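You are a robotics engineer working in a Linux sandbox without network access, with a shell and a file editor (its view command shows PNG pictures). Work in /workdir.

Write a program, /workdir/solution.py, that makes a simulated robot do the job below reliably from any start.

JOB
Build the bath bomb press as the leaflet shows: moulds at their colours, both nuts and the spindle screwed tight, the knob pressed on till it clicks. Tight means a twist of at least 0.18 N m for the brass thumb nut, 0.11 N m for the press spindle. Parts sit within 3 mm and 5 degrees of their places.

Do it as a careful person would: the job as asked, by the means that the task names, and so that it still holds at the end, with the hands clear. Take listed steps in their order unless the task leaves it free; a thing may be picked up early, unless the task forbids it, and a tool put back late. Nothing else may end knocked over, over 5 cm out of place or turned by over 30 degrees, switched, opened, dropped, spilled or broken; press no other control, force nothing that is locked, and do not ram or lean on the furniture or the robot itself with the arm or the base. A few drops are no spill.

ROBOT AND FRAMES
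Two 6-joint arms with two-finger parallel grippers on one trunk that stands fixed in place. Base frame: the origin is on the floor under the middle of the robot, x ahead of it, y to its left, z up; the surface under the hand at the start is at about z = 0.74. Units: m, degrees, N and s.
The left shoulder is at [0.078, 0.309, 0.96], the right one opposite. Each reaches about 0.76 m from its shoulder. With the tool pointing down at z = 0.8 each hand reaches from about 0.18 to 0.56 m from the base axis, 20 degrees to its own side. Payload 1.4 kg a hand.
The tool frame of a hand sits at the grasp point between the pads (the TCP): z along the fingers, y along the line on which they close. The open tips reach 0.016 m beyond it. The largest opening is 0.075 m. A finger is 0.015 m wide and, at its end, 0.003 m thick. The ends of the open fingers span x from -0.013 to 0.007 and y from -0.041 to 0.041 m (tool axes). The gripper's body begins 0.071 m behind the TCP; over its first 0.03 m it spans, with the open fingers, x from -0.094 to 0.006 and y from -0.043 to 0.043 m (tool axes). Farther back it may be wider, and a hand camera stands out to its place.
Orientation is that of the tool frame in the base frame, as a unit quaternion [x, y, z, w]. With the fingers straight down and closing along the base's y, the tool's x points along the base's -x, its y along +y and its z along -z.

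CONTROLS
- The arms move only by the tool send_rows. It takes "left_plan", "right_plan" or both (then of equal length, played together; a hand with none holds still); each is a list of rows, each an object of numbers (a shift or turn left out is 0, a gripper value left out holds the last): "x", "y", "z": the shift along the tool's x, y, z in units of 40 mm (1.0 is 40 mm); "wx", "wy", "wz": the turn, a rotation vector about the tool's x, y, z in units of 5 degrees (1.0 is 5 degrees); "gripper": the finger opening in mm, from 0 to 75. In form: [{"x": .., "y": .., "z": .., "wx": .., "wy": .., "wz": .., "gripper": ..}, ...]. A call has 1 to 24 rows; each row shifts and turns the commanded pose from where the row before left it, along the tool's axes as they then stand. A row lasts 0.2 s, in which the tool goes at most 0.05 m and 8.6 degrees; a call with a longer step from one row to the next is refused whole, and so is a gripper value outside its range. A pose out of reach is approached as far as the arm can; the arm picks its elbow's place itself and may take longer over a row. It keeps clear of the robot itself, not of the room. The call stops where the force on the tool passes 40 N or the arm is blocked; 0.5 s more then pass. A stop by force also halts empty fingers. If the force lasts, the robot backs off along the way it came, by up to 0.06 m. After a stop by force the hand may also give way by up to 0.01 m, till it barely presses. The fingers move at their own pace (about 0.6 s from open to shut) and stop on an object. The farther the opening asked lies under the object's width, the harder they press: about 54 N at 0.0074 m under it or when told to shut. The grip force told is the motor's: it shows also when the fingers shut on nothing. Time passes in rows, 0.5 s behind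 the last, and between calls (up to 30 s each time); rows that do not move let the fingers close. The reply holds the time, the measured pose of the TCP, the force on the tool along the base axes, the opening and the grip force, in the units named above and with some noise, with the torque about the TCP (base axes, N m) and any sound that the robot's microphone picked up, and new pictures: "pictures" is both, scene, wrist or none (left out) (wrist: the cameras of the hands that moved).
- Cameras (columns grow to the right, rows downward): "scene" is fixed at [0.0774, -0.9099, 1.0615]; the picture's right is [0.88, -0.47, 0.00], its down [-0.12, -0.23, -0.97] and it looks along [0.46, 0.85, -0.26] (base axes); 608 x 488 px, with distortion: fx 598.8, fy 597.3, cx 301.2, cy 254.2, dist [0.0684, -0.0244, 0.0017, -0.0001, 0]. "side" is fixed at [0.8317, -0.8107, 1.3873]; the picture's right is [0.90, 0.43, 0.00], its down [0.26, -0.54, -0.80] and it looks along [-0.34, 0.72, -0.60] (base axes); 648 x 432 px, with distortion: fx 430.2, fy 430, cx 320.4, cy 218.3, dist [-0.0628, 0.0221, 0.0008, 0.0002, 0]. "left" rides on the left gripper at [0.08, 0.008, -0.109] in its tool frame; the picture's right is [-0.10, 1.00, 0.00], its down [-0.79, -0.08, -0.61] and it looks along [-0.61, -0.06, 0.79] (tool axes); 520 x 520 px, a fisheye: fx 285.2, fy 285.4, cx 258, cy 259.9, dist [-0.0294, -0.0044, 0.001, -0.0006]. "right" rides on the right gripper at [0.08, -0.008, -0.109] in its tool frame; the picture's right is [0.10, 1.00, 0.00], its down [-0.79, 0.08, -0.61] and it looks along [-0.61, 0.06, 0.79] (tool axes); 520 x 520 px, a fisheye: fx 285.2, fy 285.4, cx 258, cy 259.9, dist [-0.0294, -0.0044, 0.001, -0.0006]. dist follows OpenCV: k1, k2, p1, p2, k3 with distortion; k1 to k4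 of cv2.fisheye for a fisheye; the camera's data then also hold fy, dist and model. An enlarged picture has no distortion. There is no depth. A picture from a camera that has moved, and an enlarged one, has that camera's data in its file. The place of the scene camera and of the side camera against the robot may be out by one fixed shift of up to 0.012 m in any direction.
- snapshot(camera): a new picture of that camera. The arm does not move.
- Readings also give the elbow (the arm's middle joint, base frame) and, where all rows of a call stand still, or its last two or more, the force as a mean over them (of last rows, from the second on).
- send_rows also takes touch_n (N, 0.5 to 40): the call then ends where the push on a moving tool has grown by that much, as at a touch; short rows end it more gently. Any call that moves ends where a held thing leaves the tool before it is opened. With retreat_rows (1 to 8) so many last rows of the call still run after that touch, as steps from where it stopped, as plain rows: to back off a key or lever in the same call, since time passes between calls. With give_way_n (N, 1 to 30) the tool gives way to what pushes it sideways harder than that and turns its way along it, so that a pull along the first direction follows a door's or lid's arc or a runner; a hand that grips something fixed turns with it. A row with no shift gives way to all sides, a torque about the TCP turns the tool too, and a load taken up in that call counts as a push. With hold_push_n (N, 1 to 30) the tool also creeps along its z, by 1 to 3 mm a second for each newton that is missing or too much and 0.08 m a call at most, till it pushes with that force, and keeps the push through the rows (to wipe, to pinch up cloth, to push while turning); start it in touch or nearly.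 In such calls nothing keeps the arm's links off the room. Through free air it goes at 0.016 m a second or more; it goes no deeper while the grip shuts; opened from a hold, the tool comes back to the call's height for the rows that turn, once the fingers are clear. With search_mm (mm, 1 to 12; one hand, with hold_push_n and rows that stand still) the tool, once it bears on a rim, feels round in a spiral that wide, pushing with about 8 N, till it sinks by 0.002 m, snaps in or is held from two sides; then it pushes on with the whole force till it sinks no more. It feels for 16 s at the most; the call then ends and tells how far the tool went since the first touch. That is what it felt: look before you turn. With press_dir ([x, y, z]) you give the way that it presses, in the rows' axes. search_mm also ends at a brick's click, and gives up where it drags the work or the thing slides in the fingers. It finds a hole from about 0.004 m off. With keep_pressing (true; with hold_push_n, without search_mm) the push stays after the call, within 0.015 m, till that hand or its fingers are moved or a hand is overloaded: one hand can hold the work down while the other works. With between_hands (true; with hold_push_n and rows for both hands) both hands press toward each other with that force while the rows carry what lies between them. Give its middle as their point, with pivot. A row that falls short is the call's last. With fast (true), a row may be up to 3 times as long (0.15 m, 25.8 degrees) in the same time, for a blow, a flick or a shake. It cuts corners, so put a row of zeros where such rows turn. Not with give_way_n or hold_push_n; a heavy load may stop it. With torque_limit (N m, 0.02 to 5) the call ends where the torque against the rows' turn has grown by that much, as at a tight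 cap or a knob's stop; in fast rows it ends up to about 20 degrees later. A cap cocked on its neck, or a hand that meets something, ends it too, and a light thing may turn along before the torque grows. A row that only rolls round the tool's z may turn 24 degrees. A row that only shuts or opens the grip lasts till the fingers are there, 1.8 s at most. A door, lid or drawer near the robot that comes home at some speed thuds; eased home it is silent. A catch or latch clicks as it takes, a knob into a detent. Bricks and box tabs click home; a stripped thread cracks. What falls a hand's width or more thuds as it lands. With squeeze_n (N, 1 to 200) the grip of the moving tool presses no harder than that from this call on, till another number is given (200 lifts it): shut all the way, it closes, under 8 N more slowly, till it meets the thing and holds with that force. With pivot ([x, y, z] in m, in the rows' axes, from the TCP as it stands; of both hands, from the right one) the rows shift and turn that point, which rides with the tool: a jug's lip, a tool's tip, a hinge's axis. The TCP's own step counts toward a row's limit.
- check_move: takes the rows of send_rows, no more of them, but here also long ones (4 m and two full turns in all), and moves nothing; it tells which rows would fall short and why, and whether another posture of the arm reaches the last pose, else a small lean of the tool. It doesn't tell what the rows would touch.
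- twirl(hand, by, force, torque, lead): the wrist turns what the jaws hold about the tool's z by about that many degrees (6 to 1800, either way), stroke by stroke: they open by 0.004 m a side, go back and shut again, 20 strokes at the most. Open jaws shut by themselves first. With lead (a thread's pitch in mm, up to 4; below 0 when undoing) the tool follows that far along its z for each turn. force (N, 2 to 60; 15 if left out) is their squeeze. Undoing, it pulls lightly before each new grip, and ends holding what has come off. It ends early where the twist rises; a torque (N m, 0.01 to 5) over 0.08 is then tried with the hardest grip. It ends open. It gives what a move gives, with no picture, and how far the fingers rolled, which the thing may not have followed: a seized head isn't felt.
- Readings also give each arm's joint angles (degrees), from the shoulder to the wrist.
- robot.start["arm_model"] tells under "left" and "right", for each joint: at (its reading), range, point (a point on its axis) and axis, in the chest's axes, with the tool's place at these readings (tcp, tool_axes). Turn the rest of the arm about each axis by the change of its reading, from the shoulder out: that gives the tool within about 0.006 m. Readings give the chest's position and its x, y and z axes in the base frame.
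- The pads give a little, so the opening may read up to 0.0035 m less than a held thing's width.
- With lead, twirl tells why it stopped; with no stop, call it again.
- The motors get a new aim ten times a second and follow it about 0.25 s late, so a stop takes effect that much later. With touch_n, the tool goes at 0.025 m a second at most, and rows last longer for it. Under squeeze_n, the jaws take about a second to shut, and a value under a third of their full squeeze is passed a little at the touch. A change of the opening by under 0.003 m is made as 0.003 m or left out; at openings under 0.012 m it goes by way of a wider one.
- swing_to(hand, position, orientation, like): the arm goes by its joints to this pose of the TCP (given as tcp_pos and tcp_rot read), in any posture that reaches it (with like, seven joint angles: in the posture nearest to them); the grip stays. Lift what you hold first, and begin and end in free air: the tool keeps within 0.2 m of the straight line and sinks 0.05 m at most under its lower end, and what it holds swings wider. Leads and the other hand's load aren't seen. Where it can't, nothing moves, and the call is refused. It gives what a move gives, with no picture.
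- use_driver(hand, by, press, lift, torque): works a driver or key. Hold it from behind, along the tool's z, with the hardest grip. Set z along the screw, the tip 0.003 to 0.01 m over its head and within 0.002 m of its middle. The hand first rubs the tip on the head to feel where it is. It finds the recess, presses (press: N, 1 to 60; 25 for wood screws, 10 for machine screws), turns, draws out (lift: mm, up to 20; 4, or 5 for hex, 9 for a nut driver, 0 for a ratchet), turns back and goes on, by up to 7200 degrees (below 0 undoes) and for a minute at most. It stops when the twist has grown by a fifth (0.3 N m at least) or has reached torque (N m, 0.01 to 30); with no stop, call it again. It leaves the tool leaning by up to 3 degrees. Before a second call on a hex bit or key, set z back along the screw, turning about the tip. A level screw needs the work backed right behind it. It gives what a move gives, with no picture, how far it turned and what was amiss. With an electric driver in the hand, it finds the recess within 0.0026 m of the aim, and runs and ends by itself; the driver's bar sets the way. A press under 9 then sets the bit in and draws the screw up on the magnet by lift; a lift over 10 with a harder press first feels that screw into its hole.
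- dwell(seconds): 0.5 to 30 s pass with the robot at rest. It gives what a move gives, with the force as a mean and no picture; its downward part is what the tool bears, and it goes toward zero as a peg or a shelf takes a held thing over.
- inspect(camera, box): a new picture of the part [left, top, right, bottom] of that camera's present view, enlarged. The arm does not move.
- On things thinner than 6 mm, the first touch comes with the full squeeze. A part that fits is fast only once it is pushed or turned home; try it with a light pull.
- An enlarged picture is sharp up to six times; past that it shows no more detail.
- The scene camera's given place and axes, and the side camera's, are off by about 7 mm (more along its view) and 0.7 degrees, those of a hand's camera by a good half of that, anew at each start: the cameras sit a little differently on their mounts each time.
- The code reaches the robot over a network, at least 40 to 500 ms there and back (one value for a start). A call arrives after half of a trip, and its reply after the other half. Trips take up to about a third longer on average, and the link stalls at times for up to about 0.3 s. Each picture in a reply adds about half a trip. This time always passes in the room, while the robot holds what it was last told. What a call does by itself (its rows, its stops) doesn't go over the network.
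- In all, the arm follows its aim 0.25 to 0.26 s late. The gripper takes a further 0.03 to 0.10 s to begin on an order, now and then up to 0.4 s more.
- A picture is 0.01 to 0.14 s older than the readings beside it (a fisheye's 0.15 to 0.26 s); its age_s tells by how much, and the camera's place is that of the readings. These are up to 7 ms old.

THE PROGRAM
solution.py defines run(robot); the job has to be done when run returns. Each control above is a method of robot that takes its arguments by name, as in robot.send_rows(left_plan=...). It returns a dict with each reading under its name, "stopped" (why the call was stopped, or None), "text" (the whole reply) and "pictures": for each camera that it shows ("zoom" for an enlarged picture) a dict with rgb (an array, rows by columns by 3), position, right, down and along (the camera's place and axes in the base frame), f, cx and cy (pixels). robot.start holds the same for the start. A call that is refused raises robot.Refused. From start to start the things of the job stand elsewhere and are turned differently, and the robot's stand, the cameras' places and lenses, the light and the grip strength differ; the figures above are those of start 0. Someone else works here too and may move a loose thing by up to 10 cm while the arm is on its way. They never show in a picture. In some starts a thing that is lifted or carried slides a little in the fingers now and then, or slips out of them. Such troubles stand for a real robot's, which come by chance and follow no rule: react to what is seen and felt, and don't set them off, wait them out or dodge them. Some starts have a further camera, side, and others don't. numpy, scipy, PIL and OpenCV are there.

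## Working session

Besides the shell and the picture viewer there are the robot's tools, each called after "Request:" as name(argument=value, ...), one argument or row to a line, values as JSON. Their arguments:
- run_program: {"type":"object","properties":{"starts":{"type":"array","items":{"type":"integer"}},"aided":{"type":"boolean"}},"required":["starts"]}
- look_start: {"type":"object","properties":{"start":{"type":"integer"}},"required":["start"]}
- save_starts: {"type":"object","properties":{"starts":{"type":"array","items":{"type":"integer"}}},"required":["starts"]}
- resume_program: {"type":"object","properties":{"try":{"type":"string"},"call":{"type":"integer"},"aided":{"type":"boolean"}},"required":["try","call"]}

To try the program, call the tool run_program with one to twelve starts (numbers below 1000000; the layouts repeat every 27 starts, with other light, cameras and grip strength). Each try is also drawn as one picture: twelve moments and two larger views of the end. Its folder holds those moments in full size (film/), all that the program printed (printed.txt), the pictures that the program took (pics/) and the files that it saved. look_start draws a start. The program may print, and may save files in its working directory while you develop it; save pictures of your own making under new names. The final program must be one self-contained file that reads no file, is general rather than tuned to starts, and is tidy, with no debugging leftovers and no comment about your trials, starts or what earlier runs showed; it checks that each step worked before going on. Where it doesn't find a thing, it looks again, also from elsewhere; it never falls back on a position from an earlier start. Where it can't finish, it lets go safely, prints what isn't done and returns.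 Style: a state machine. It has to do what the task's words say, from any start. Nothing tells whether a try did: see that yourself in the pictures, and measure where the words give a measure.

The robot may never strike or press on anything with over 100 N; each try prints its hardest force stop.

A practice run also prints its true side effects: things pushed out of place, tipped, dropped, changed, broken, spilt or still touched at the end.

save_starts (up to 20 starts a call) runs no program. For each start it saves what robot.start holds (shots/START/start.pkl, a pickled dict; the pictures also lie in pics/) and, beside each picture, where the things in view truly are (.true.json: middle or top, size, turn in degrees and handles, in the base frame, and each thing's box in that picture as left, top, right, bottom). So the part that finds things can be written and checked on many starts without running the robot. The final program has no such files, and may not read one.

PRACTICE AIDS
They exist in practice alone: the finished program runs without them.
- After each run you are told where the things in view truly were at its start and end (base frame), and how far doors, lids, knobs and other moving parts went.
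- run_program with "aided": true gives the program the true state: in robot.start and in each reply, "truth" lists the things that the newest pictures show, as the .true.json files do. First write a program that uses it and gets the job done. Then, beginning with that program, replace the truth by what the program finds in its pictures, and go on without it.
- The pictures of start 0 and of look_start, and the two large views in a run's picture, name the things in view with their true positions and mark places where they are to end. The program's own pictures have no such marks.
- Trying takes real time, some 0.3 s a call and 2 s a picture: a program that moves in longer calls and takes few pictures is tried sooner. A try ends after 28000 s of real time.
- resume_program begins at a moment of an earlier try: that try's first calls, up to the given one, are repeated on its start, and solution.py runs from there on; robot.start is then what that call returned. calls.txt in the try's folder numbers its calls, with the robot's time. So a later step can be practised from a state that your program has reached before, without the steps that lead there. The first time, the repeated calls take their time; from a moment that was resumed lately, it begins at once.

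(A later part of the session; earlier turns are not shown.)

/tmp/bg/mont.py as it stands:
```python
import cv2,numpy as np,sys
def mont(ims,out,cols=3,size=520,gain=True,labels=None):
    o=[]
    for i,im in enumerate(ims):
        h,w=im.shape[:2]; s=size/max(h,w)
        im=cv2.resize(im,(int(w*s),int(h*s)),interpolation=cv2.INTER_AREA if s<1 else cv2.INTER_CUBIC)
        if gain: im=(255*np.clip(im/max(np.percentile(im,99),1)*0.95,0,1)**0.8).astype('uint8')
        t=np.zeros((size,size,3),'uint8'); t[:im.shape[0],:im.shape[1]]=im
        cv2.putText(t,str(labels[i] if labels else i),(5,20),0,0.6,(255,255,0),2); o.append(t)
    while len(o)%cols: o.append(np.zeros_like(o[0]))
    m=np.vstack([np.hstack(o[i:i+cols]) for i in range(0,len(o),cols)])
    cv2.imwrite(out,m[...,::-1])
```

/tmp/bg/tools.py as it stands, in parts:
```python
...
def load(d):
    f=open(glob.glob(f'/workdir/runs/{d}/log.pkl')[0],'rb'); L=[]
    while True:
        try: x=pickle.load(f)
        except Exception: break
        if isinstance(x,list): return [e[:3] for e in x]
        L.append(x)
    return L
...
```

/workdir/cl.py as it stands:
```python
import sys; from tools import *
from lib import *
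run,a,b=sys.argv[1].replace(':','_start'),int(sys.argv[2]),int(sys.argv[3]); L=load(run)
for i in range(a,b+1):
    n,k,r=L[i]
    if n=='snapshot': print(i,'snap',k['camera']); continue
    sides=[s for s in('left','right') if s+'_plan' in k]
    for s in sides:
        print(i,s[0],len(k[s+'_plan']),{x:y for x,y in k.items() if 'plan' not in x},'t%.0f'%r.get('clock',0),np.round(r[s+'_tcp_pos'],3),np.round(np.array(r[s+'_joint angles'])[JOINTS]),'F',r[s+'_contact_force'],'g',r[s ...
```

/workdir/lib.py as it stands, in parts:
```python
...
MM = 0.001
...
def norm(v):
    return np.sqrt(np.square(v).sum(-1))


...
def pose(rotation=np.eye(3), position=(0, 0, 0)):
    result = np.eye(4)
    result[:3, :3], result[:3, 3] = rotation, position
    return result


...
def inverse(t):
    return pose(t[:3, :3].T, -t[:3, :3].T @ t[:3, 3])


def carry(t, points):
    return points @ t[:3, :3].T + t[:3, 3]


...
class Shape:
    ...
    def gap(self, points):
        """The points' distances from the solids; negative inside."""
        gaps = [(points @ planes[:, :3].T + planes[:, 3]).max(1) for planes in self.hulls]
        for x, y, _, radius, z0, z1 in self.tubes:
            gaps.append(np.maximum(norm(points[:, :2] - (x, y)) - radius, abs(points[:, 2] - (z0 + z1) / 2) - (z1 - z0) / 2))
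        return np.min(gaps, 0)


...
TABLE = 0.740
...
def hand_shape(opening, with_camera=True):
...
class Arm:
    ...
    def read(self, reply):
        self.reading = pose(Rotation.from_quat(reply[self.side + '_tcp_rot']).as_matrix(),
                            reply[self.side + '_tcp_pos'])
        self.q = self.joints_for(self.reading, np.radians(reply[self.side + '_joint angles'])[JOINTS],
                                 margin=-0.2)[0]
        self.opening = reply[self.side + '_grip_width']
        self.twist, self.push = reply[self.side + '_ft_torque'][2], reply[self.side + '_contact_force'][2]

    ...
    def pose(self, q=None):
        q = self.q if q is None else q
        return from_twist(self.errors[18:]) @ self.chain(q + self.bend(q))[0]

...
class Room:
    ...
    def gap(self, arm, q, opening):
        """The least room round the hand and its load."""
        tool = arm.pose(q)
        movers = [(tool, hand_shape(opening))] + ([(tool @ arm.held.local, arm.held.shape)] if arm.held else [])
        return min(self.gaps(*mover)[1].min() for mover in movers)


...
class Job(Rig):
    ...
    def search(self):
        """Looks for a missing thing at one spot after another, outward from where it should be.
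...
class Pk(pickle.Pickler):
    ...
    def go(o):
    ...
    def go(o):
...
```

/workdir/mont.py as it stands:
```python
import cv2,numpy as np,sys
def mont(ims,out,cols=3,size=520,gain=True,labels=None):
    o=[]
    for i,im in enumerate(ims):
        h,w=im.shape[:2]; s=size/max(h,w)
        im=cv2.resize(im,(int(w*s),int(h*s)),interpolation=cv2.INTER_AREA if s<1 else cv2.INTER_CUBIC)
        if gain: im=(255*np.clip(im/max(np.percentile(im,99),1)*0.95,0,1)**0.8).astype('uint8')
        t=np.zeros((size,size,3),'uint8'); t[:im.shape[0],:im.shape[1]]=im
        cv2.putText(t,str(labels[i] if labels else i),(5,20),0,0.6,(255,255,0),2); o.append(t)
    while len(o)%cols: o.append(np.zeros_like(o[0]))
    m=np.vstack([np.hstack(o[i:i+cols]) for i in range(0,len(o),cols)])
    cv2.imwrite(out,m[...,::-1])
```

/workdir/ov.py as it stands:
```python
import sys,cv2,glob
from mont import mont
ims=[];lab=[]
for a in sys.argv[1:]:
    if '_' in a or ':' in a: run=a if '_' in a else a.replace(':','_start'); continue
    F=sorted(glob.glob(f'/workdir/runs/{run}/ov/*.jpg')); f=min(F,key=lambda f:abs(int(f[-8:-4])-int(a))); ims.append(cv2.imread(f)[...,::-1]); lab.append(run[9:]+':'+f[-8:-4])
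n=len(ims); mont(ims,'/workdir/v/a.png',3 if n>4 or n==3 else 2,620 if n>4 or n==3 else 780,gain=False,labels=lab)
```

```bash
cd /workdir && ./py - <<'E'
import numpy as np
np.set_printoptions(precision=2,suppress=True,linewidth=200)
D=np.load('v/fr.npy'); lag0,da,dq,lag1=D[:,6:12],D[:,12:18],D[:,18:24],D[:,24:30]
prev=np.vstack([np.zeros(6),da[:-1]]); prevq=np.vstack([np.zeros(6),dq[:-1]]); prevmv=np.append(0,D[:-1,2]); same=np.append(False,(D[1:,0]==D[:-1,0])&(D[1:,1]-D[:-1,1]<=2))
for j in 1,2,3:
  print('joint',j)
  for rlo,rhi in (0,.42),(.42,1):
    for rev in (1,0):
     for mv in (1,1),(2,3),(4,6):
      for lo,hi in (0.15,0.7),(0.7,1.2),(1.2,2.5),(2.5,9):
        m=same&(D[:,2]>=mv[0])&(D[:,2]<=mv[1])&(D[:,4]>rlo)&(D[:,4]<=rhi)&(abs(da[:,j])>lo)&(abs(da[:,j])<=hi)&(abs(prevq[:,j])>0.1)&((prev[:,j]*da[:,j]<0)==rev)&(prevmv<7)
        if m.sum()>5:
            l=(da[m,j]-dq[m,j])*np.sign(da[m,j]); print('  reach',rlo,'rev',rev,'rows',mv,'size',lo,m.sum(),'lost',np.percentile(l,[10,50,90]))
E
./py cl.py 029:109 652 660; ./py - <<'E'
import numpy as np
np.set_printoptions(precision=2,suppress=True,linewidth=200)
D=np.load('/workdir/v/fr.npy')
for st,a,b in (109,648,659),(127,612,623):
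  for d in D[(D[:,0]==st)&(D[:,1]>=a)&(D[:,1]<=b)]: print(d[1:5],'da',d[12:16],'dq',d[18:22],'lag',d[24:28])
E
```

```text
joint 1
  reach 0 rev 1 rows (1, 1) size 0.15 51 lost [0.15 0.48 0.69]
  reach 0 rev 1 rows (1, 1) size 0.7 62 lost [0.25 0.56 0.81]
  reach 0 rev 1 rows (2, 3) size 0.7 18 lost [0.14 0.65 1.06]
  reach 0 rev 1 rows (2, 3) size 1.2 9 lost [-0.08  0.44  1.29]
  reach 0 rev 1 rows (4, 6) size 0.7 13 lost [0.19 0.56 0.89]
  reach 0 rev 1 rows (4, 6) size 1.2 21 lost [0.21 0.66 1.01]
  reach 0 rev 1 rows (4, 6) size 2.5 30 lost [0.08 0.4  3.43]
  reach 0 rev 0 rows (1, 1) size 0.15 39 lost [-0.39 -0.    0.21]
  reach 0 rev 0 rows (2, 3) size 0.15 110 lost [-0.13  0.05  0.68]
  reach 0 rev 0 rows (2, 3) size 0.7 12 lost [-0.24  0.    0.16]
  reach 0 rev 0 rows (2, 3) size 1.2 8 lost [-0.12  0.21  0.34]
  reach 0 rev 0 rows (4, 6) size 0.15 32 lost [-0.28  0.12  0.35]
  reach 0 rev 0 rows (4, 6) size 0.7 41 lost [-0.09  0.18  0.48]
  reach 0 rev 0 rows (4, 6) size 1.2 61 lost [-0.23  0.12  0.56]
  reach 0 rev 0 rows (4, 6) size 2.5 58 lost [-0.21  0.09  1.1 ]
  reach 0.42 rev 1 rows (1, 1) size 0.15 29 lost [0.14 0.41 0.69]
  reach 0.42 rev 1 rows (1, 1) size 0.7 37 lost [0.38 0.6  0.92]
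  reach 0.42 rev 1 rows (4, 6) size 0.7 7 lost [0.59 0.78 0.82]
  reach 0.42 rev 1 rows (4, 6) size 1.2 10 lost [0.16 0.56 2.08]
  reach 0.42 rev 1 rows (4, 6) size 2.5 23 lost [0.12 0.65 1.03]
  reach 0.42 rev 0 rows (1, 1) size 0.15 34 lost [-0.45 -0.14  0.16]
  reach 0.42 rev 0 rows (1, 1) size 0.7 7 lost [-0.71 -0.12  0.18]
  reach 0.42 rev 0 rows (2, 3) size 0.15 18 lost [-0.16  0.15  0.46]
  reach 0.42 rev 0 rows (2, 3) size 0.7 6 lost [-0.36  0.05  0.51]
  reach 0.42 rev 0 rows (4, 6) size 0.15 14 lost [-0.25  0.    0.35]
  reach 0.42 rev 0 rows (4, 6) size 0.7 15 lost [-0.2   0.06  0.16]
  reach 0.42 rev 0 rows (4, 6) size 1.2 67 lost [-0.4   0.08  0.57]
  reach 0.42 rev 0 rows (4, 6) size 2.5 98 lost [-0.37  0.08  0.63]
joint 2
  reach 0 rev 1 rows (1, 1) size 0.15 41 lost [0.04 0.35 0.63]
  reach 0 rev 1 rows (1, 1) size 0.7 63 lost [-0.1   0.33  0.69]
  reach 0 rev 1 rows (1, 1) size 1.2 20 lost [-0.18  0.14  0.64]
  reach 0 rev 1 rows (2, 3) size 0.15 9 lost [0.23 0.53 0.71]
  reach 0 rev 1 rows (2, 3) size 0.7 9 lost [0.06 0.63 0.91]
  reach 0 rev 1 rows (2, 3) size 1.2 18 lost [-0.04  0.75  1.42]
  reach 0 rev 1 rows (4, 6) size 0.7 6 lost [0.02 0.36 0.94]
  reach 0 rev 1 rows (4, 6) size 1.2 27 lost [0.05 0.47 0.88]
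  reach 0 rev 1 rows (4, 6) size 2.5 42 lost [-0.08  0.44  2.4 ]
  reach 0 rev 0 rows (1, 1) size 0.15 37 lost [-0.39  0.05  0.37]
  reach 0 rev 0 rows (2, 3) size 0.15 120 lost [-0.16  0.02  0.16]
  reach 0 rev 0 rows (2, 3) size 0.7 30 lost [0.02 0.41 0.81]
  reach 0 rev 0 rows (2, 3) size 1.2 15 lost [-0.31 -0.06  0.34]
  reach 0 rev 0 rows (4, 6) size 0.15 8 lost [-0.33  0.06  0.31]
  reach 0 rev 0 rows (4, 6) size 0.7 35 lost [-0.5  -0.01  0.29]
  reach 0 rev 0 rows (4, 6) size 1.2 100 lost [-0.3   0.18  0.58]
  reach 0 rev 0 rows (4, 6) size 2.5 42 lost [-0.18  0.43  1.85]
  reach 0.42 rev 1 rows (1, 1) size 0.15 12 lost [-0.31  0.35  0.74]
  reach 0.42 rev 1 rows (1, 1) size 0.7 33 lost [-0.22  0.33  0.65]
  reach 0.42 rev 1 rows (1, 1) size 1.2 47 lost [-0.68  0.11  1.01]
  reach 0.42 rev 1 rows (2, 3) size 0.7 7 lost [-0.68 -0.45  0.53]
  reach 0.42 rev 1 rows (2, 3) size 2.5 6 lost [-1.08  0.38  0.95]
  reach 0.42 rev 1 rows (4, 6) size 0.7 8 lost [-0.52  0.5   1.09]
  reach 0.42 rev 1 rows (4, 6) size 1.2 20 lost [-0.29  0.31  0.89]
  reach 0.42 rev 1 rows (4, 6) size 2.5 32 lost [-0.37  0.45  1.33]
  reach 0.42 rev 0 rows (1, 1) size 0.15 21 lost [-0.48  0.11  0.26]
  reach 0.42 rev 0 rows (1, 1) size 1.2 6 lost [-1.56 -0.11  0.54]
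  reach 0.42 rev 0 rows (2, 3) size 0.15 10 lost [-0.05  0.36  0.64]
  reach 0.42 rev 0 rows (2, 3) size 1.2 8 lost [-0.69 -0.19  0.5 ]
  reach 0.42 rev 0 rows (2, 3) size 2.5 10 lost [-1.39  0.4   1.18]
  reach 0.42 rev 0 rows (4, 6) size 0.15 9 lost [0.02 0.18 0.93]
  reach 0.42 rev 0 rows (4, 6) size 0.7 16 lost [-0.54 -0.04  0.46]
  reach 0.42 rev 0 rows (4, 6) size 1.2 73 lost [-0.52  0.1   0.55]
  reach 0.42 rev 0 rows (4, 6) size 2.5 86 lost [-0.76  0.09  1.02]
joint 3
  reach 0 rev 1 rows (1, 1) size 0.15 50 lost [-0.02  0.31  0.52]
  reach 0 rev 1 rows (1, 1) size 0.7 50 lost [-0.11  0.23  0.66]
  reach 0 rev 1 rows (1, 1) size 1.2 6 lost [-0.1   0.12  0.37]
  reach 0 rev 1 rows (2, 3) size 1.2 8 lost [-0.03  0.53  1.73]
  reach 0 rev 1 rows (2, 3) size 2.5 13 lost [0.66 1.15 1.55]
  reach 0 rev 1 rows (4, 6) size 1.2 11 lost [0.03 0.32 1.01]
  reach 0 rev 1 rows (4, 6) size 2.5 58 lost [-0.08  0.36  2.13]
  reach 0 rev 0 rows (1, 1) size 0.15 45 lost [-0.39 -0.1   0.33]
  reach 0 rev 0 rows (2, 3) size 0.15 9 lost [-0.13  0.15  0.37]
  reach 0 rev 0 rows (2, 3) size 0.7 7 lost [-0.73  0.06  0.29]
  reach 0 rev 0 rows (2, 3) size 1.2 48 lost [-0.1   0.66  1.23]
  reach 0 rev 0 rows (2, 3) size 2.5 13 lost [-0.41  0.32  0.41]
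  reach 0 rev 0 rows (4, 6) size 1.2 67 lost [-0.34  0.12  0.74]
  reach 0 rev 0 rows (4, 6) size 2.5 121 lost [-0.4   0.15  1.21]
  reach 0.42 rev 1 rows (1, 1) size 0.15 26 lost [-0.26  0.2   0.65]
  reach 0.42 rev 1 rows (1, 1) size 0.7 39 lost [-0.46  0.2   0.48]
  reach 0.42 rev 1 rows (1, 1) size 1.2 23 lost [-0.5   0.02  0.79]
  reach 0.42 rev 1 rows (2, 3) size 1.2 6 lost [-0.24  0.23  1.25]
  reach 0.42 rev 1 rows (4, 6) size 0.15 10 lost [-0.28  0.46  1.22]
  reach 0.42 rev 1 rows (4, 6) size 1.2 15 lost [-0.41  0.2   0.76]
  reach 0.42 rev 1 rows (4, 6) size 2.5 37 lost [-0.35  0.22  0.98]
  reach 0.42 rev 0 rows (1, 1) size 0.15 23 lost [-0.28 -0.01  0.37]
  reach 0.42 rev 0 rows (1, 1) size 0.7 8 lost [-1.44 -0.09  0.18]
  reach 0.42 rev 0 rows (2, 3) size 0.7 6 lost [0.06 0.61 0.95]
  reach 0.42 rev 0 rows (2, 3) size 1.2 11 lost [-0.84 -0.29  0.9 ]
  reach 0.42 rev 0 rows (2, 3) size 2.5 10 lost [-0.61  0.37  0.77]
  reach 0.42 rev 0 rows (4, 6) size 0.15 10 lost [-0.82 -0.09  0.48]
  reach 0.42 rev 0 rows (4, 6) size 0.7 9 lost [-0.65 -0.37  0.84]
  reach 0.42 rev 0 rows (4, 6) size 1.2 44 lost [-0.49  0.01  0.74]
  reach 0.42 rev 0 rows (4, 6) size 2.5 115 lost [-0.47  0.11  0.84]
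652 r 5 {} t1498 [ 0.59 -0.63  0.81] [-32.  65.  51.  25.  86.  -5.] F [-0.8, 0.6, -0.9] g 0.04  
653 snap right
654 r 2 {} t1500 [ 0.58 -0.62  0.8 ] [-32.  64.  52.  25.  86.  -5.] F [-4.9, 3.7, 0.5] g 0.04  
655 snap right
656 r 3 {} t1502 [ 0.59 -0.63  0.81] [-32.  64.  51.  25.  86.  -4.] F [-0.4, 0.2, 0.2] g 0.04  
657 snap right
658 r 3 {} t1504 [ 0.59 -0.62  0.8 ] [-32.  64.  53.  24.  86.  -4.] F [4.4, -2.9, -1.0] g 0.04  
659 snap right
660 r 3 {} t1506 [ 0.59 -0.63  0.81] [-32.  64.  52.  25.  86.  -4.] F [5.4, -3.6, -0.2] g 0.04  
[648.    4.    1.    0.6] da [ 0.51  4.51 -4.23  0.82] dq [ 0.25  4.14 -3.65  0.49] lag [ 0.2   0.19 -0.55  0.63]
[650.    1.    1.    0.6] da [ 0.22  0.28 -0.49 -0.01] dq [ 0.3   0.29 -0.96  0.81] lag [ 0.12  0.18 -0.08 -0.19]
[652.     4.     1.     0.62] da [ 0.04  6.75 -7.32  0.23] dq [ 0.19  7.25 -7.85 -0.03] lag [-0.03 -0.32  0.45  0.08]
[654.     1.     1.     0.62] da [-0.34 -1.19  1.27  0.05] dq [-0.25 -0.72  2.03 -0.03] lag [-0.12 -0.78 -0.32  0.16]
[656.     2.     1.     0.63] da [-0.03 -0.26 -0.98 -0.73] dq [ 0.05 -0.27 -1.55 -0.36] lag [-0.19 -0.77  0.25 -0.21]
[658.     2.     1.     0.62] da [-0.07  0.63  1.1   0.52] dq [-0.01  0.18  1.74 -0.36] lag [-0.26 -0.32 -0.39  0.67]
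[612.     4.     1.     0.67] da [ 0.08  6.71 -9.87  3.73] dq [ 0.02  6.76 -9.96  3.4 ] lag [ 0.22 -0.07  0.74 -0.12]
[614.     4.     1.     0.69] da [  0.    10.94 -18.65   7.66] dq [  0.03  11.98 -21.18   8.89] lag [ 0.2  -1.11  3.26 -1.35]
[616.     3.     1.     0.69] da [ 0.38 -1.4   3.06 -1.97] dq [ 0.44 -1.4   4.09 -2.61] lag [ 0.14 -1.11  2.24 -0.71]
[618.     1.     1.     0.69] da [-0.07  1.06 -2.08  1.39] dq [-0.06  0.28 -0.78  0.86] lag [ 0.14 -0.32  0.93 -0.19]
[620.     2.     1.     0.69] da [ 0.15  2.08 -4.5   1.85] dq [  0.13   5.05 -10.47   5.22] lag [ 0.16 -3.29  6.9  -3.56]
[622.     3.     1.     0.69] da [  0.32  -7.73  17.86 -12.83] dq [  0.33 -11.54  23.69 -17.56] lag [0.14 0.52 1.07 1.17]
[623.     4.     1.     0.69] da [-0.36 -0.52 -1.49 -1.17] dq [-0.23  0.76 -2.05  1.1 ] lag [ 0.01 -0.76  1.63 -1.1 ]
```

```bash
cd /workdir && ./py - <<'E'
import glob,re,numpy as np
np.set_printoptions(precision=2,suppress=True,linewidth=200)
for key in 'align','at grasp':
  P=[]
  for f in sorted(glob.glob('runs/02[2-9]*/notes.txt')):
    T=[l for l in open(f).read().split('\n') if not('look' in l and key!='align')]
    for a,b in zip(T,T[1:]):
        if key in a and key in b:
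            g=lambda l:np.array(l.split('[')[1].split(']')[0].split(),float)
            x,y=g(a),g(b)
            if abs(x[:3]).max()<9 and abs(y[:3]).max()<12: P.append((x,y))
  P=np.array(P); print(key,len(P))
  for lo,hi in (0,1.5),(1.5,2.5),(2.5,4),(4,12):
    n=np.linalg.norm(P[:,0,:3],axis=1); m=(n>lo)&(n<=hi); x,y=P[m,0,:3],P[m,1,:3]
    if m.sum()>3:
        k=(x*y).sum()/(x*x).sum(); print(lo,hi,m.sum(),'slope %.2f'%k,(x*y).sum(0)/(x*x).sum(0),'rms after',np.sqrt((y**2).mean(0)),'resid',np.sqrt(((y-k*x)**2).mean(0)))
E
```

```text
align 520
0 1.5 151 slope -0.35 [-0.43 -0.37 -0.18] rms after [0.78 0.8  1.04] resid [0.71 0.75 1.04]
1.5 2.5 174 slope -0.34 [-0.3  -0.35 -0.36] rms after [0.81 0.92 1.18] resid [0.74 0.83 1.11]
2.5 4 130 slope -0.40 [-0.27 -0.36 -0.47] rms after [0.88 1.13 1.74] resid [0.82 0.97 1.39]
4 12 65 slope -0.09 [-0.29 -0.19 -0.05] rms after [1.16 1.3  2.25] resid [1.06 1.22 2.24]
at grasp 76
1.5 2.5 26 slope -0.19 [-0.05  0.01 -0.31] rms after [1.24 0.71 1.34] resid [1.25 0.72 1.25]
2.5 4 33 slope -0.27 [-0.11 -0.31 -0.38] rms after [1.46 1.14 1.72] resid [1.47 1.05 1.56]
4 12 17 slope -0.42 [-0.57 -0.15 -0.28] rms after [2.74 1.17 2.21] resid [1.74 1.24 2.1 ]
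```

```bash
cd /workdir && ./py ov.py 029:117 308 312 317 321 332 341 352 354 360; ./py cl.py 029:117 309 315;  ./py cl.py 029:117 320 324; awk '$1>=352 && $1<=392' runs/029_start117/notes.txt | cut -c1-140 | grep -v "route" | head -60
```

```text
309 r 5 {} t675 [ 0.55 -0.37  0.78] [ -9.  39. 108.  -7.  79. -31.] F [-0.8, 0.4, 0.5] g 0.0321  
310 snap right
311 r 4 {} t678 [ 0.55 -0.37  0.78] [-11.  40. 106.  -4.  76. -31.] F [-0.1, 0.3, -0.1] g 0.0321  
312 snap right
313 r 5 {} t680 [ 0.58 -0.37  0.77] [-10.  44. 101.  -6.  76. -30.] F [-2.6, 0.3, 4.9] g 0.0321  
314 r 4 {} t682 [ 0.57 -0.37  0.77] [-10.  44. 101.  -6.  75. -30.] F [0.6, -0.2, 0.1] g 0.0321  
315 r 1 {'squeeze_n': 200} t683 [ 0.57 -0.37  0.77] [-10.  44. 101.  -6.  75. -30.] F [1.2, -0.6, 0.5] g 0.0441  
320 r 5 {} t697 [ 0.57 -0.38  0.78] [-13.  47.  92.   8.  67. -29.] F [0.0, -0.2, -0.6] g 0.033  
321 snap right
322 r 5 {} t700 [ 0.6  -0.37  0.77] [-12.  51.  87.   6.  68. -28.] F [-1.4, -0.4, 4.2] g 0.033  
323 r 5 {} t702 [ 0.6  -0.37  0.78] [-12.  51.  87.   6.  68. -28.] F [0.7, 0.4, 0.0] g 0.033  
324 r 1 {'squeeze_n': 200} t703 [ 0.6  -0.37  0.78] [-12.  50.  87.   6.  68. -28.] F [-0.1, 0.7, -0.1] g 0.045  
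 352  775     look r tube:0.92
 352  775   at grasp [ 1.65  1.11 -0.57 -0.06  0.35  0.03]
 353  777   took tube 19.8
 355  779   shifted tube [ 0.46 -0.54 -2.68 -1.1   0.9   0.47] 0.46 0.98
 355  779     look r tube:0.98
 355  779   in hand [-4.5   0.05 -1.82  0.8   0.64  0.6 ]
 355  779 == set_down tube right
 355  779   stage [379.85  60.26 754.43] [-0.12  0.21  0.97] [0. 0. 1.]
 358  804     look r tube:0.95
 360  808   set down [-1.3   2.56  1.55  0.11  0.21 -0.14]
 363  811     look r plate:0.48 tube:0.10
 363  811   lost tube [382.12  61.99 740.01]
 363  811 == choose tube right
 363  811 == search tube right
 366  824     look l 
 368  828     look l 
 368  828   found tube 0.63 [353.76 113.79 763.87] [-0.98  0.01  0.17]
 368  828   unsure
 368  828 == choose tube right
 368  828   sits [ 56.83 -24.76   6.04] 80.1
 368  828 == plan tube right
 368  828   plan left False 0.4 1.1 [-0.98  0.   -0.17] [291.84 114.62 775.48] [ 0.98 -0.01 -0.17]
 368  828 == grasp tube left
 370  848     look l tube:0.24
 370  848 TROUBLE the tube is not where it was
 370  848 == recover tube left
 373  853     look l tube:0.42
 373  853   lost tube [291.84 114.62 775.48]
 373  853 == choose tube left
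 373  853 == search tube left
 375  858     look l 
 377  862     look l 
 377  862   unsure tube 0.46 [417.  -2. 750.] tube 0.45 [417.  -2. 749.] tube 0.45 [416.  -2. 750.]
 379  876     look l 
 381  881     look l 
 381  881   unsure tube 0.57 [416.  -1. 750.] tube 0.57 [416.  -2. 750.] tube 0.55 [417.  -1. 750.]
 383  893     look l plate:0.35
 385  900     look l 
 385  900   unsure tube 0.39 [207. 143. 753.] tube 0.36 [215. 147. 773.] tube 0.35 [207. 143. 753.]
 388  915     look l 
 391  924     look l 
 391  924   found tube 0.74 [417.89  -1.12 749.39] [-0.51  0.86 -0.  ]
 391  924   unsure
```

View /workdir/v/a.png

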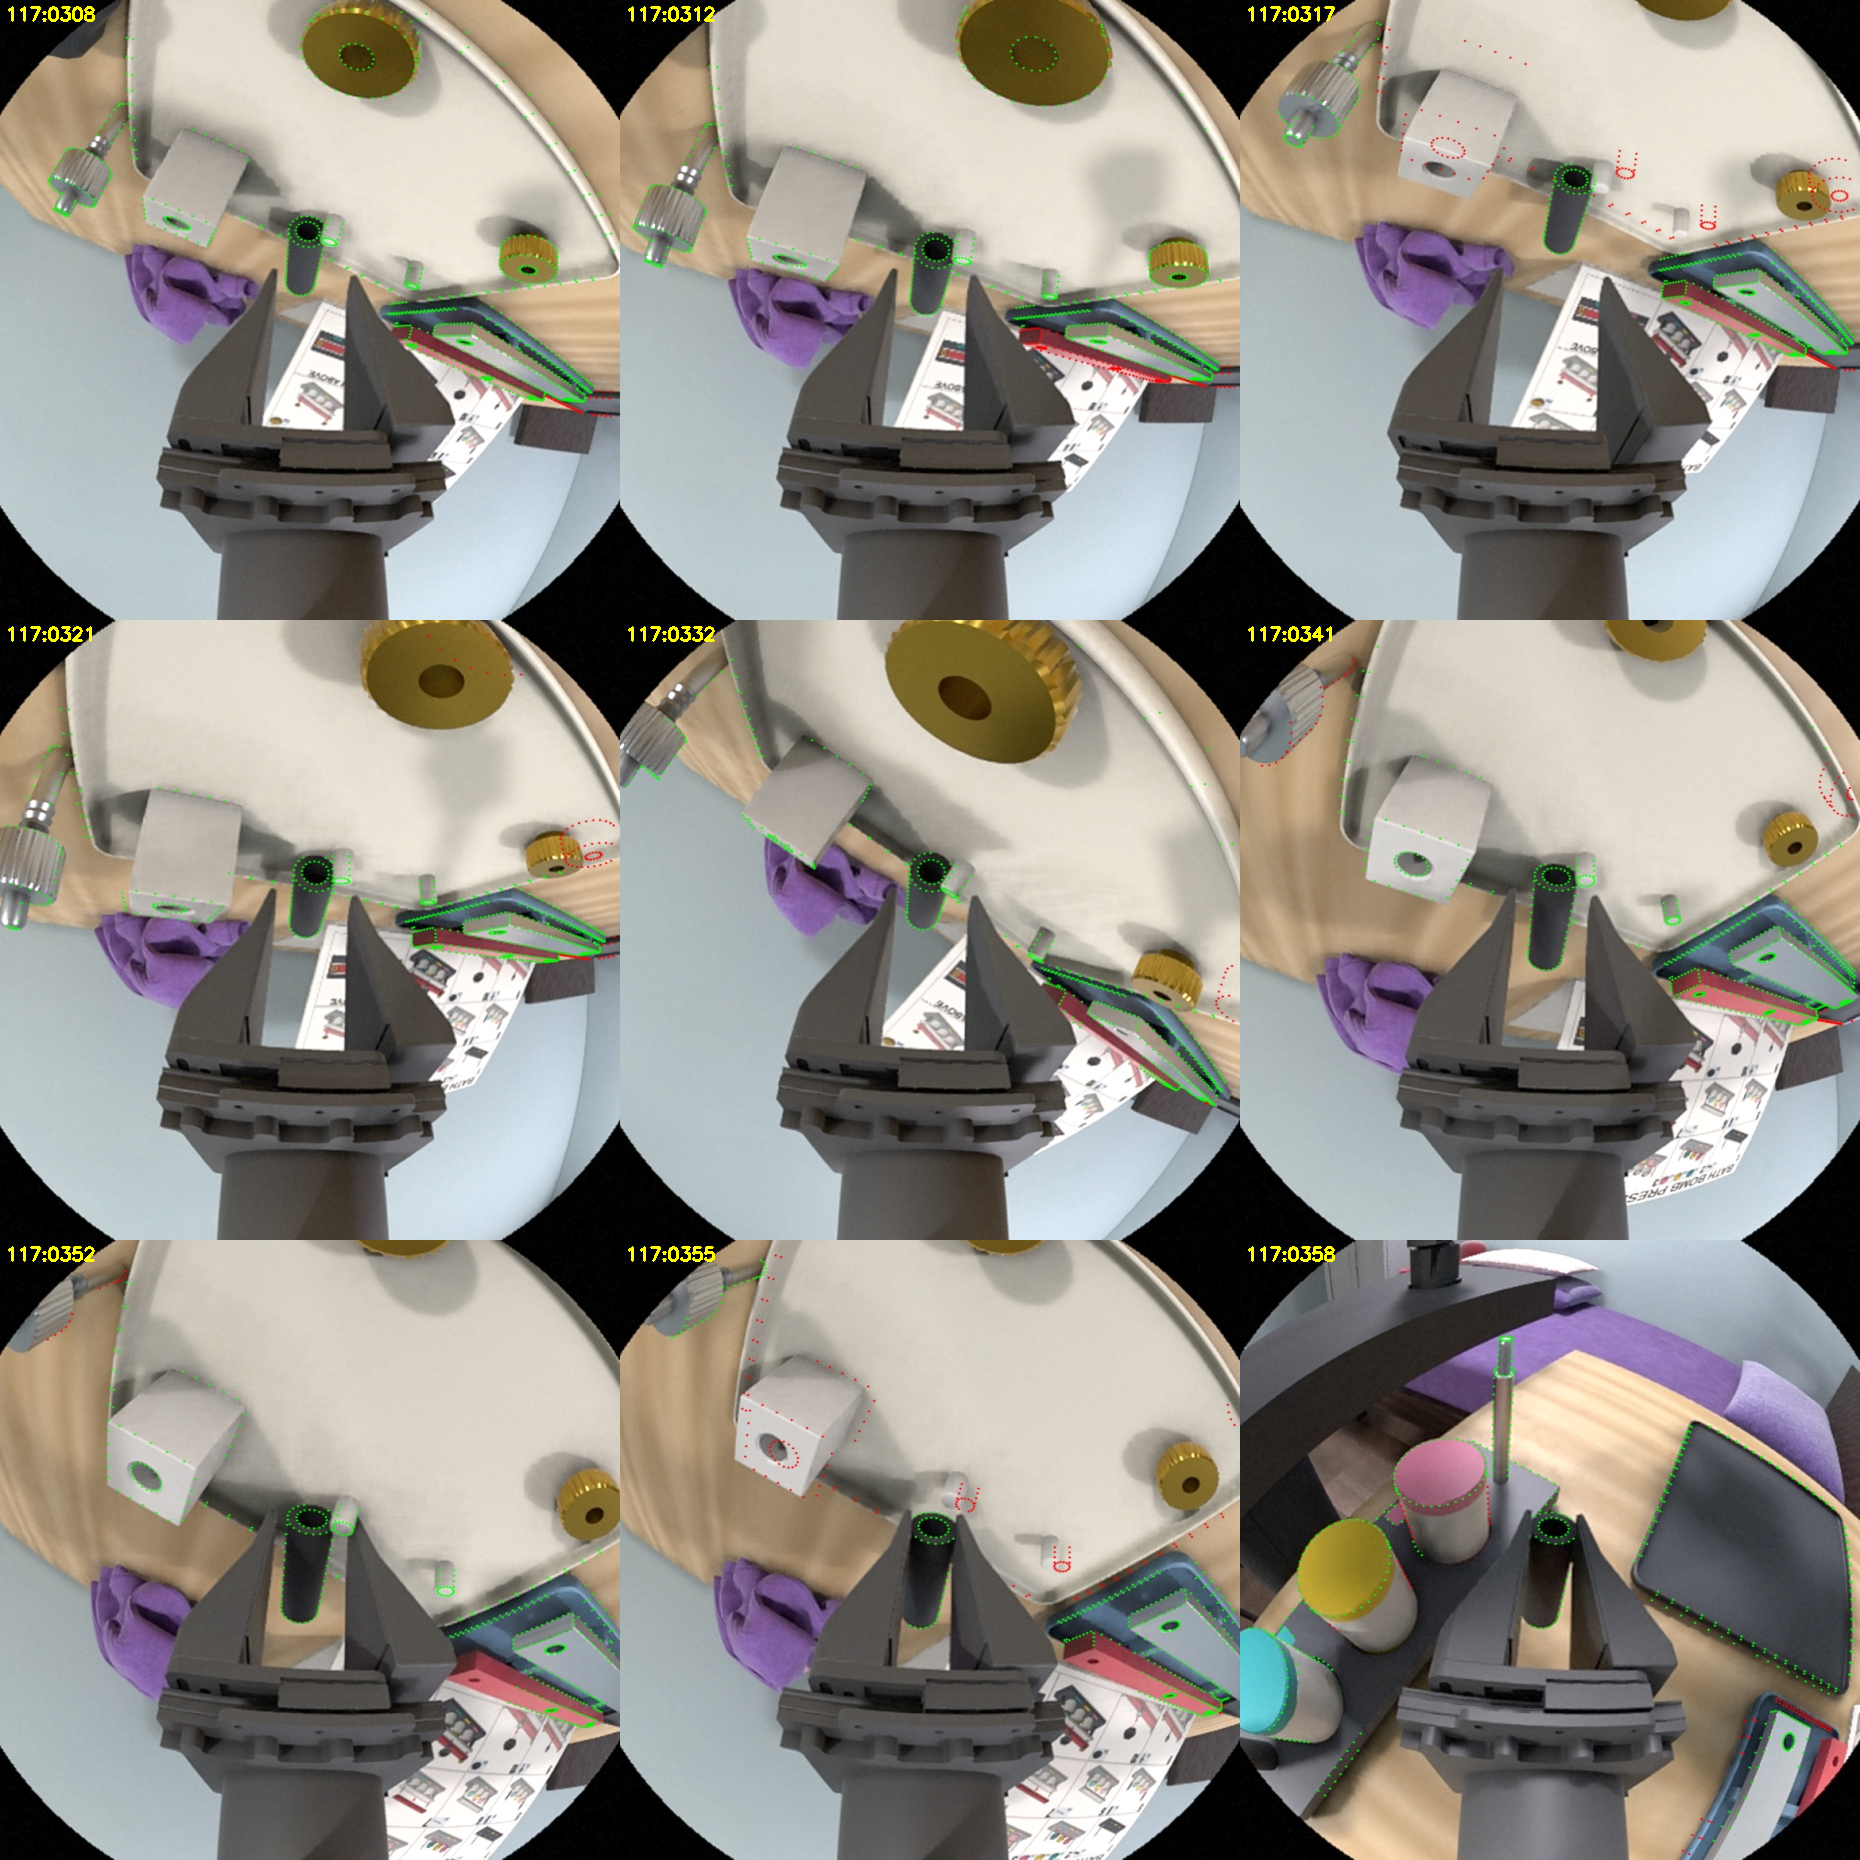

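```bash
cd /workdir && cat > t65.py <<'E'
import sys; from rp import *
run='029_start117'; L=load(run); lib.note=lambda *a:None; lib.shown=lambda *a:None
for n in 311,313,320,322,331,333,340,342,351:
    J,state=at(run,n,n,L); go(J,state); a=J.right
    hand=hand_shape(a.opening); out=[]
    for nm,T in ('at',a.pose()),('goal',a.pose(a.goal)):
        pts=carry(T,hand.cloud); k=pts[:,2].argmin(); o=['table %.1f %s'%((pts[k,2]-TABLE)/MM,(hand.cloud[k]/MM).round())]
        for t in J.world.things:
            g=t.shape.gap(carry(inverse(t.pose()),pts)); k=g.argmin()
            loc=carry(inverse(T)@t.pose(),t.shape.cloud); g2=hand.gap(loc); k2=g2.argmin()
            if min(g[k],g2[k2])<15*MM and t.name!='tube': o.append('%s %.1f %s / %.1f %s'%(t.name,g[k]/MM,(hand.cloud[k]/MM).round(),g2[k2]/MM,(loc[k2]/MM).round()))
        cam=hand.cloud[:,0]>60*MM; o.append('cam z %.1f lens %.1f'%((pts[cam,2].min()-TABLE)/MM,((T@a.camera.local)[2,3]-TABLE)/MM))
        print(n,nm,(T[:3,2]).round(2),' | '.join(o))
    print('    F',L[n][2]['right_contact_force'],'T',L[n][2]['right_ft_torque'], 'in tool', (a.pose()[:3,:3].T@L[n][2]['right_contact_force']).round(1),(a.pose()[:3,:3].T@L[n][2]['right_ft_torque']).round(2))
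E
./py t65.py; grep -A6 "plan tube" runs/020_start36/notes.txt | cut -c1-140 | grep -v "look\|route" | head -20
```

```text
311 at [ 0.65  0.15 -0.74] table 27.8 [ 7. 19. 16.] | cream tray 8.1 [ 7. 19. 16.] / 9.6 [ 9. 15. 26.] | cam z 60.7 lens 76.0
311 goal [ 0.65  0.15 -0.74] table 27.8 [ 7. 19. 16.] | cream tray 8.1 [ 7. 19. 16.] / 9.6 [ 9. 15. 26.] | cam z 60.7 lens 76.0
    F [-0.1, 0.3, -0.1] T [-0.02, 0.01, -0.01] in tool [0.  0.3 0.1] [ 0.02  0.02 -0.  ]
313 at [ 0.68  0.15 -0.72] table 17.8 [ 7. 19. 16.] | cream tray 5.5 [ 7. 16.  6.] / 7.1 [14. 19.  6.] | cam z 46.1 lens 61.7
313 goal [ 0.68  0.15 -0.72] table 17.8 [ 7. 19. 16.] | cream tray 5.5 [ 7. 16.  6.] / 7.1 [14. 19.  6.] | cam z 46.1 lens 61.7
    F [-2.6, 0.3, 4.9] T [0.04, 0.01, 0.06] in tool [-1.8  0.5 -5.2] [-0.07 -0.01 -0.01]
320 at [ 0.61  0.28 -0.75] table 27.3 [  7. -20.  16.] | cream tray 8.4 [ 7. 16. 16.] / 7.7 [10. 14. 24.] | cam z 60.4 lens 71.7
320 goal [ 0.61  0.28 -0.75] table 27.3 [  7. -20.  16.] | cream tray 8.4 [ 7. 16. 16.] / 7.7 [10. 14. 24.] | cam z 60.4 lens 71.7
    F [0.0, -0.2, -0.6] T [0.03, 0.03, 0.03] in tool [ 0.5 -0.2  0.4] [-0.05  0.02  0.  ]
322 at [ 0.63  0.27 -0.73] table 19.8 [ 7. 20. 16.] | cream tray 9.0 [ 7. 16.  6.] / 10.4 [ 15. -41. -25.] | cam z 48.9 lens 59.9
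322 goal [ 0.63  0.27 -0.73] table 19.8 [ 7. 20. 16.] | cream tray 9.0 [ 7. 16.  6.] / 10.4 [ 15. -41. -25.] | cam z 48.9 lens 59.9
    F [-1.4, -0.4, 4.2] T [0.06, 0.01, 0.05] in tool [-1.8  0.2 -4. ] [-0.08 -0.01  0.  ]
331 at [ 0.81 -0.1  -0.58] table 15.3 [ 7. 20. 16.] | nut 14.2 [  90.   10. -103.] / 16.2 [103.  10. -93.] | cream tray 5.6 [ 7. 16. 16.] / 4.8 [ 3. 12. 18.] | cam z 28.2 lens 52.6
331 goal [ 0.81 -0.1  -0.58] table 15.3 [ 7. 20. 16.] | nut 14.2 [  90.   10. -103.] / 16.2 [103.  10. -93.] | cream tray 5.6 [ 7. 16. 16.] / 4.8 [ 3. 12. 18.] | cam z 28.2 lens 52.6
    F [-0.4, 0.3, 0.8] T [0.01, -0.04, -0.02] in tool [-0.5 -0.  -0.8] [ 0.03 -0.03  0.02]
333 at [ 0.82 -0.1  -0.57] table 4.4 [ 7. 20. 16.] | nut 2.5 [ 105.   10. -122.] / 1.9 [ 107.   12. -121.] | cream tray -0.3 [ 7. 20. 16.] / 2.8 [ 8. 14. -9.] | cam z 15.5 lens 40.2
333 goal [ 0.82 -0.1  -0.57] table 4.4 [ 7. 20. 16.] | nut 2.5 [ 105.   10. -122.] / 1.9 [ 107.   12. -121.] | cream tray -0.3 [ 7. 20. 16.] / 2.8 [ 8. 14. -9.] | cam z 15.5 lens 40.2
    F [-0.8, 0.1, 1.4] T [-0.02, -0.02, 0.03] in tool [-0.6 -0.4 -1.5] [ 0.   -0.03 -0.03]
340 at [ 0.34  0.13 -0.93] table 28.8 [ 7. 20. 16.] | cream tray 8.7 [ 7. 20. 16.] / 6.2 [13. 15. 23.] | cam z 108.5 lens 119.9
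340 goal [ 0.34  0.13 -0.93] table 28.8 [ 7. 20. 16.] | cream tray 8.7 [ 7. 20. 16.] / 6.2 [13. 15. 23.] | cam z 108.5 lens 119.9
    F [-1.2, -0.5, 0.5] T [0.01, -0.04, 0.05] in tool [ 1.   0.  -0.9] [-0.01 -0.04 -0.05]
342 at [ 0.33  0.13 -0.93] table 20.1 [ 7. 20. 16.] | cream tray 2.2 [ 7. 16. 16.] / 2.2 [ 9. 14. 15.] | cam z 100.8 lens 112.0
342 goal [ 0.33  0.13 -0.93] table 20.1 [ 7. 20. 16.] | cream tray 2.2 [ 7. 16. 16.] / 2.2 [ 9. 14. 15.] | cam z 100.8 lens 112.0
    F [-2.9, -0.3, 3.7] T [0.1, 0.06, 0.02] in tool [ 1.3  0.8 -4.5] [-0.11  0.02  0.02]
351 at [ 0.36 -0.12 -0.93] table 5.2 [ 7. 20. 16.] | cream tray 0.8 [ 7. 17.  6.] / 1.0 [ 8. 17.  8.] | cam z 91.3 lens 109.6
351 goal [ 0.36 -0.12 -0.93] table 5.2 [ 7. 20. 16.] | cream tray 0.8 [ 7. 17.  6.] / 1.0 [ 8. 17.  8.] | cam z 91.3 lens 109.6
    F [-1.4, 1.1, 0.9] T [-0.04, 0.02, -0.05] in tool [ 0.5  1.2 -1.5] [0.04 0.04 0.03]
 259  428 == plan tube left
 259  428   plan right True 1.3 0.2 [ 0.34  0.   -0.94] [ 544.6  -302.77  743.9 ] [-0.  0.  1.]
 259  428 == grasp tube right
 262  440   at grasp [ -1.03  -0.07 -50.49   0.51  -0.21  -0.23]
--
 285  472 == plan tube right
 285  472   plan right False 0.6 0.9 [-1.  0. -0.] [ 554.02 -373.16  750.76] [0.88 0.38 0.28]
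 285  472 == grasp tube right
 287  483   shifted tube [-0.39 -1.87 -1.22 -2.69 -0.39  6.35] 0.54 0.66
 287  483   at grasp [ -6.99   5.72 -50.58   6.57   1.41   2.29]
--
 301  505 == plan tube right
 301  505   plan left True -0.78 1.0 [-0.94  0.   -0.34] [353.7  -18.7  750.08] [ 0.87  0.5  -0.01]
 301  505 == grasp tube left
 304  517   at grasp [ -0.11   0.27 -52.5    0.3   -0.53   0.29]
--
 338  573 == plan tube left
 338  573   plan left True 1.3 0.2 [ 0.34  0.   -0.94] [359.78 200.11 739.04] [-0. -0.  1.]
 338  573 == grasp tube left
 340  581   at grasp [  4.89   2.54 -54.68   0.86   0.38   0.97]
```

```bash
cd /workdir && ./py - <<'E'
import glob,re
R=[]
for f in sorted(glob.glob('runs/02[2-9]*/notes.txt')):
    T=open(f).read().split('\n')
    for i,l in enumerate(T):
        m=re.search(r'   plan (\w+) (True|False) (\S+) (\S+)',l)
        if m:
            name=T[i-1].split('plan')[1].rsplit(' ',1)[0]; out=''
            for k in T[i+1:]:
                if 'TROUBLE' in k: out+=k.split('TROUBLE')[1][:40]; break
                if 'replan' in k: out+='replan'; break
                if 'lost' in k: out+='LOST ';
                if '== bring' in k or '== choose' in k: break
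            R.append((float(m[3])+float(m[4]),f[5:-10],l.split()[0],name,m[2],m[4],out))
for r in sorted(R):
    if r[0]<1.0 or r[6] or r[4]=='False': print('%.2f'%r[0],*r[1:])
print(len(R))
E
```

```text
-0.50 023_start56 455  bar False 0.68  the right hand is held up
-0.47 028_start100 728  spindle True 1.0  the spindle is not where it was
-0.42 023_start55 833  spindle False 1.15  the spindle is not where it was
-0.41 023_start56 466  bar False 0.68  the right hand is held up
-0.41 022_start28 438  bar False 1.02  the bar is not where it was
-0.39 028_start100 734  spindle True 0.85  the spindle is not where it was
-0.37 022_start29 400  bar False 0.72  the right hand is held up
-0.36 022_start29 430  bar False 0.72  the right hand is held up
-0.36 022_start28 431  bar False 1.02  the bar is not where it was
-0.31 023_start55 869  spindle False 1.15  the spindle is not where it was
-0.31 028_start100 715  spindle True 0.5  the spindle is not where it was
-0.31 022_start28 465  bar False 0.32  the bar is not where it was
-0.27 029_start127 354  plate True 0.88 
-0.21 023_start55 785  spindle False 1.15  the spindle is not where it was
-0.21 022_start29 418  bar False 0.52  the right hand is held up
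-0.21 023_start56 442  bar False 0.68  the right hand is held up
-0.19 023_start56 429  bar False 0.68  the right hand is held up
-0.15 029_start117 328  tube False 0.55  the right hand is held up
-0.13 023_start56 400  bar False 0.68  the right hand is held up
-0.13 029_start127 626  spindle True 0.35 
-0.08 022_start29 389  bar False 0.52  the right hand is held up
-0.07 022_start28 458  bar False 0.42  the bar is not where it was
-0.06 022_start28 488  bar False 1.27  the bar is not where it was
-0.04 022_start28 470  bar False 0.32  the bar is not where it was
-0.02 023_start56 414  bar False 0.68  the right hand is held up
-0.01 029_start127 608  spindle True 0.65  the right hand is held up
0.08 022_start28 447  bar False 0.52  the right hand is held up
0.21 029_start109 419  bar False 1.77 
0.22 029_start117 305  tube False 0.9  the right hand is held up
0.23 029_start117 346  tube False 1.15 LOST 
0.23 028_start83 392  bar False 1.96 
0.24 023_start56 340  plate False 0.22 
0.25 022_start28 495  bar False 1.47 LOST 
0.28 029_start117 317  tube False 0.6  the right hand is held up
0.29 023_start55 454  bar False 1.37 
0.34 028_start82 395  bar False 0.97 
0.36 023_start55 801  spindle False 1.7  the spindle is not where it was
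0.37 028_start100 341  plate True 0.88 
0.38 029_start117 337  tube False 0.8  the right hand is held up
0.40 023_start55 416  plate True 0.82 
0.43 022_start28 374  plate True 0.42 
0.46 028_start95 314  plate False 0.22 
0.46 022_start28 392  plate True 0.02 
0.46 022_start29 354  plate True 0.88 
0.47 023_start68 403  plate False 2.07  the plate is not where it was
0.55 023_start68 419  plate False 1.23  the plate is not where it was
0.56 022_start28 479  bar False 0.97  a pose is out of reach
0.61 023_start55 400  plate True 0.42  a part has slipped out of the fingers
0.62 022_start29 110  pink lower mould True 0.45 
0.63 022_start28 351  plate True 0.42 
0.63 028_start83 353  plate True 0.88 
0.65 023_start68 386  plate True 0.02  the plate is not where it was
0.66 023_start68 400  plate True 0.02 replan
0.67 023_start68 425  plate True 0.02  the plate is not where it was
0.68 023_start55 821  spindle False 1.25  the spindle is not where it was
0.69 029_start117 397  tube True 0.55 
0.71 023_start68 409  plate True 0.02  the right hand is held up
0.73 022_start51 371  plate True 0.82 
0.75 028_start95 332  plate True 0.88 
0.76 028_start95 443  bar True 0.08 
0.76 029_start117 453  plate True 0.88 
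0.80 029_start109 378  plate True 0.88 
0.81 029_start132 365  plate True 0.88 
0.82 022_start27 160  sleeve False 0.55 
0.85 028_start100 505  nut True 0.0 
0.86 028_start82 358  plate True 0.88 
0.87 029_start127 399  bar False 1.32 
0.91 028_start95 380  plate True 0.88 
0.95 029_start117 487  bar False 1.32 
0.96 029_start132 415  bar False 1.32 
1.01 023_start55 629  nut False 1.0 
1.01 028_start82 613  spindle True 0.35 LOST  the fingers missed the spindle
1.01 029_start117 326  tube False 0.6 replan
1.01 029_start117 428  plate False 1.02 
1.02 028_start95 419  bar False 0.42 
1.03 022_start27 398  bar False 1.32 
1.05 022_start51 406  bar False 1.32 
1.17 022_start27 343  plate False 1.02 
1.17 028_start95 312  plate False 0.22 replan
1.17 029_start127 336  plate False 1.02 
1.20 028_start82 603  spindle True 0.3  the spindle is not where it was
1.22 028_start100 321  plate False 1.02  a part has slipped out of the fingers
1.23 028_start95 304  plate False 0.12  a pose is out of reach
1.25 022_start51 349  plate False 0.92 
1.35 028_start83 330  plate False 1.28 
1.36 023_start55 649  nut False 0.5 
1.40 029_start132 342  plate False 0.92 
1.41 029_start109 358  plate False 0.22 
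1.44 023_start68 394  plate False 1.23  the plate is not where it was
1.47 023_start55 592  nut False 0.05 
1.47 029_start117 629  nut False 0.0 
1.48 022_start29 174  sleeve False 0.45 
1.49 028_start100 383  bar False 1.32 
1.50 022_start28 167  sleeve False 0.45 
1.50 022_start28 330  plate False 0.22 
1.50 022_start28 541  bar False 0.47 LOST 
1.50 022_start29 337  plate False 1.02 
1.50 022_start51 102  sleeve False 0.3 
1.50 022_start51 462  nut False 0.0 
1.50 023_start55 161  sleeve False 0.45 
1.50 023_start55 381  plate False 0.12 
1.50 023_start55 411  plate True 0.08  the plate is not where it was
1.50 023_start55 583  nut False 0.0  the nut is not where it was
1.50 023_start56 161  sleeve False 0.45 
1.50 023_start56 37  teal lower mould True 0.05 replan
1.50 028_start100 572  nut False 0.0 
1.50 028_start100 75  yellow lower mould True 0.05  the yellow lower mould is not where it 
1.50 028_start82 173  sleeve False 0.45 
1.50 028_start82 338  plate False 0.22 
1.50 028_start82 520  nut False 0.0 
1.50 028_start83 155  sleeve False 0.45 
1.50 028_start83 528  nut False 0.0 
1.50 028_start95 556  nut False 0.0 
1.50 029_start109 190  sleeve False 0.4 
1.50 029_start109 537  nut False 0.0 
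1.50 029_start109 916  spindle True 0.3 LOST  the fingers missed the spindle
1.50 029_start117 368  tube False 1.1  the tube is not where it was
1.50 029_start117 536  nut True 0.0  the nut is not where it was
1.50 029_start117 619  nut False 0.0  the nut is not where it was
1.50 029_start127 518  nut False 0.0 
1.50 029_start132 127  sleeve False 0.3 
1.50 029_start132 463  nut False 0.0 
353
```

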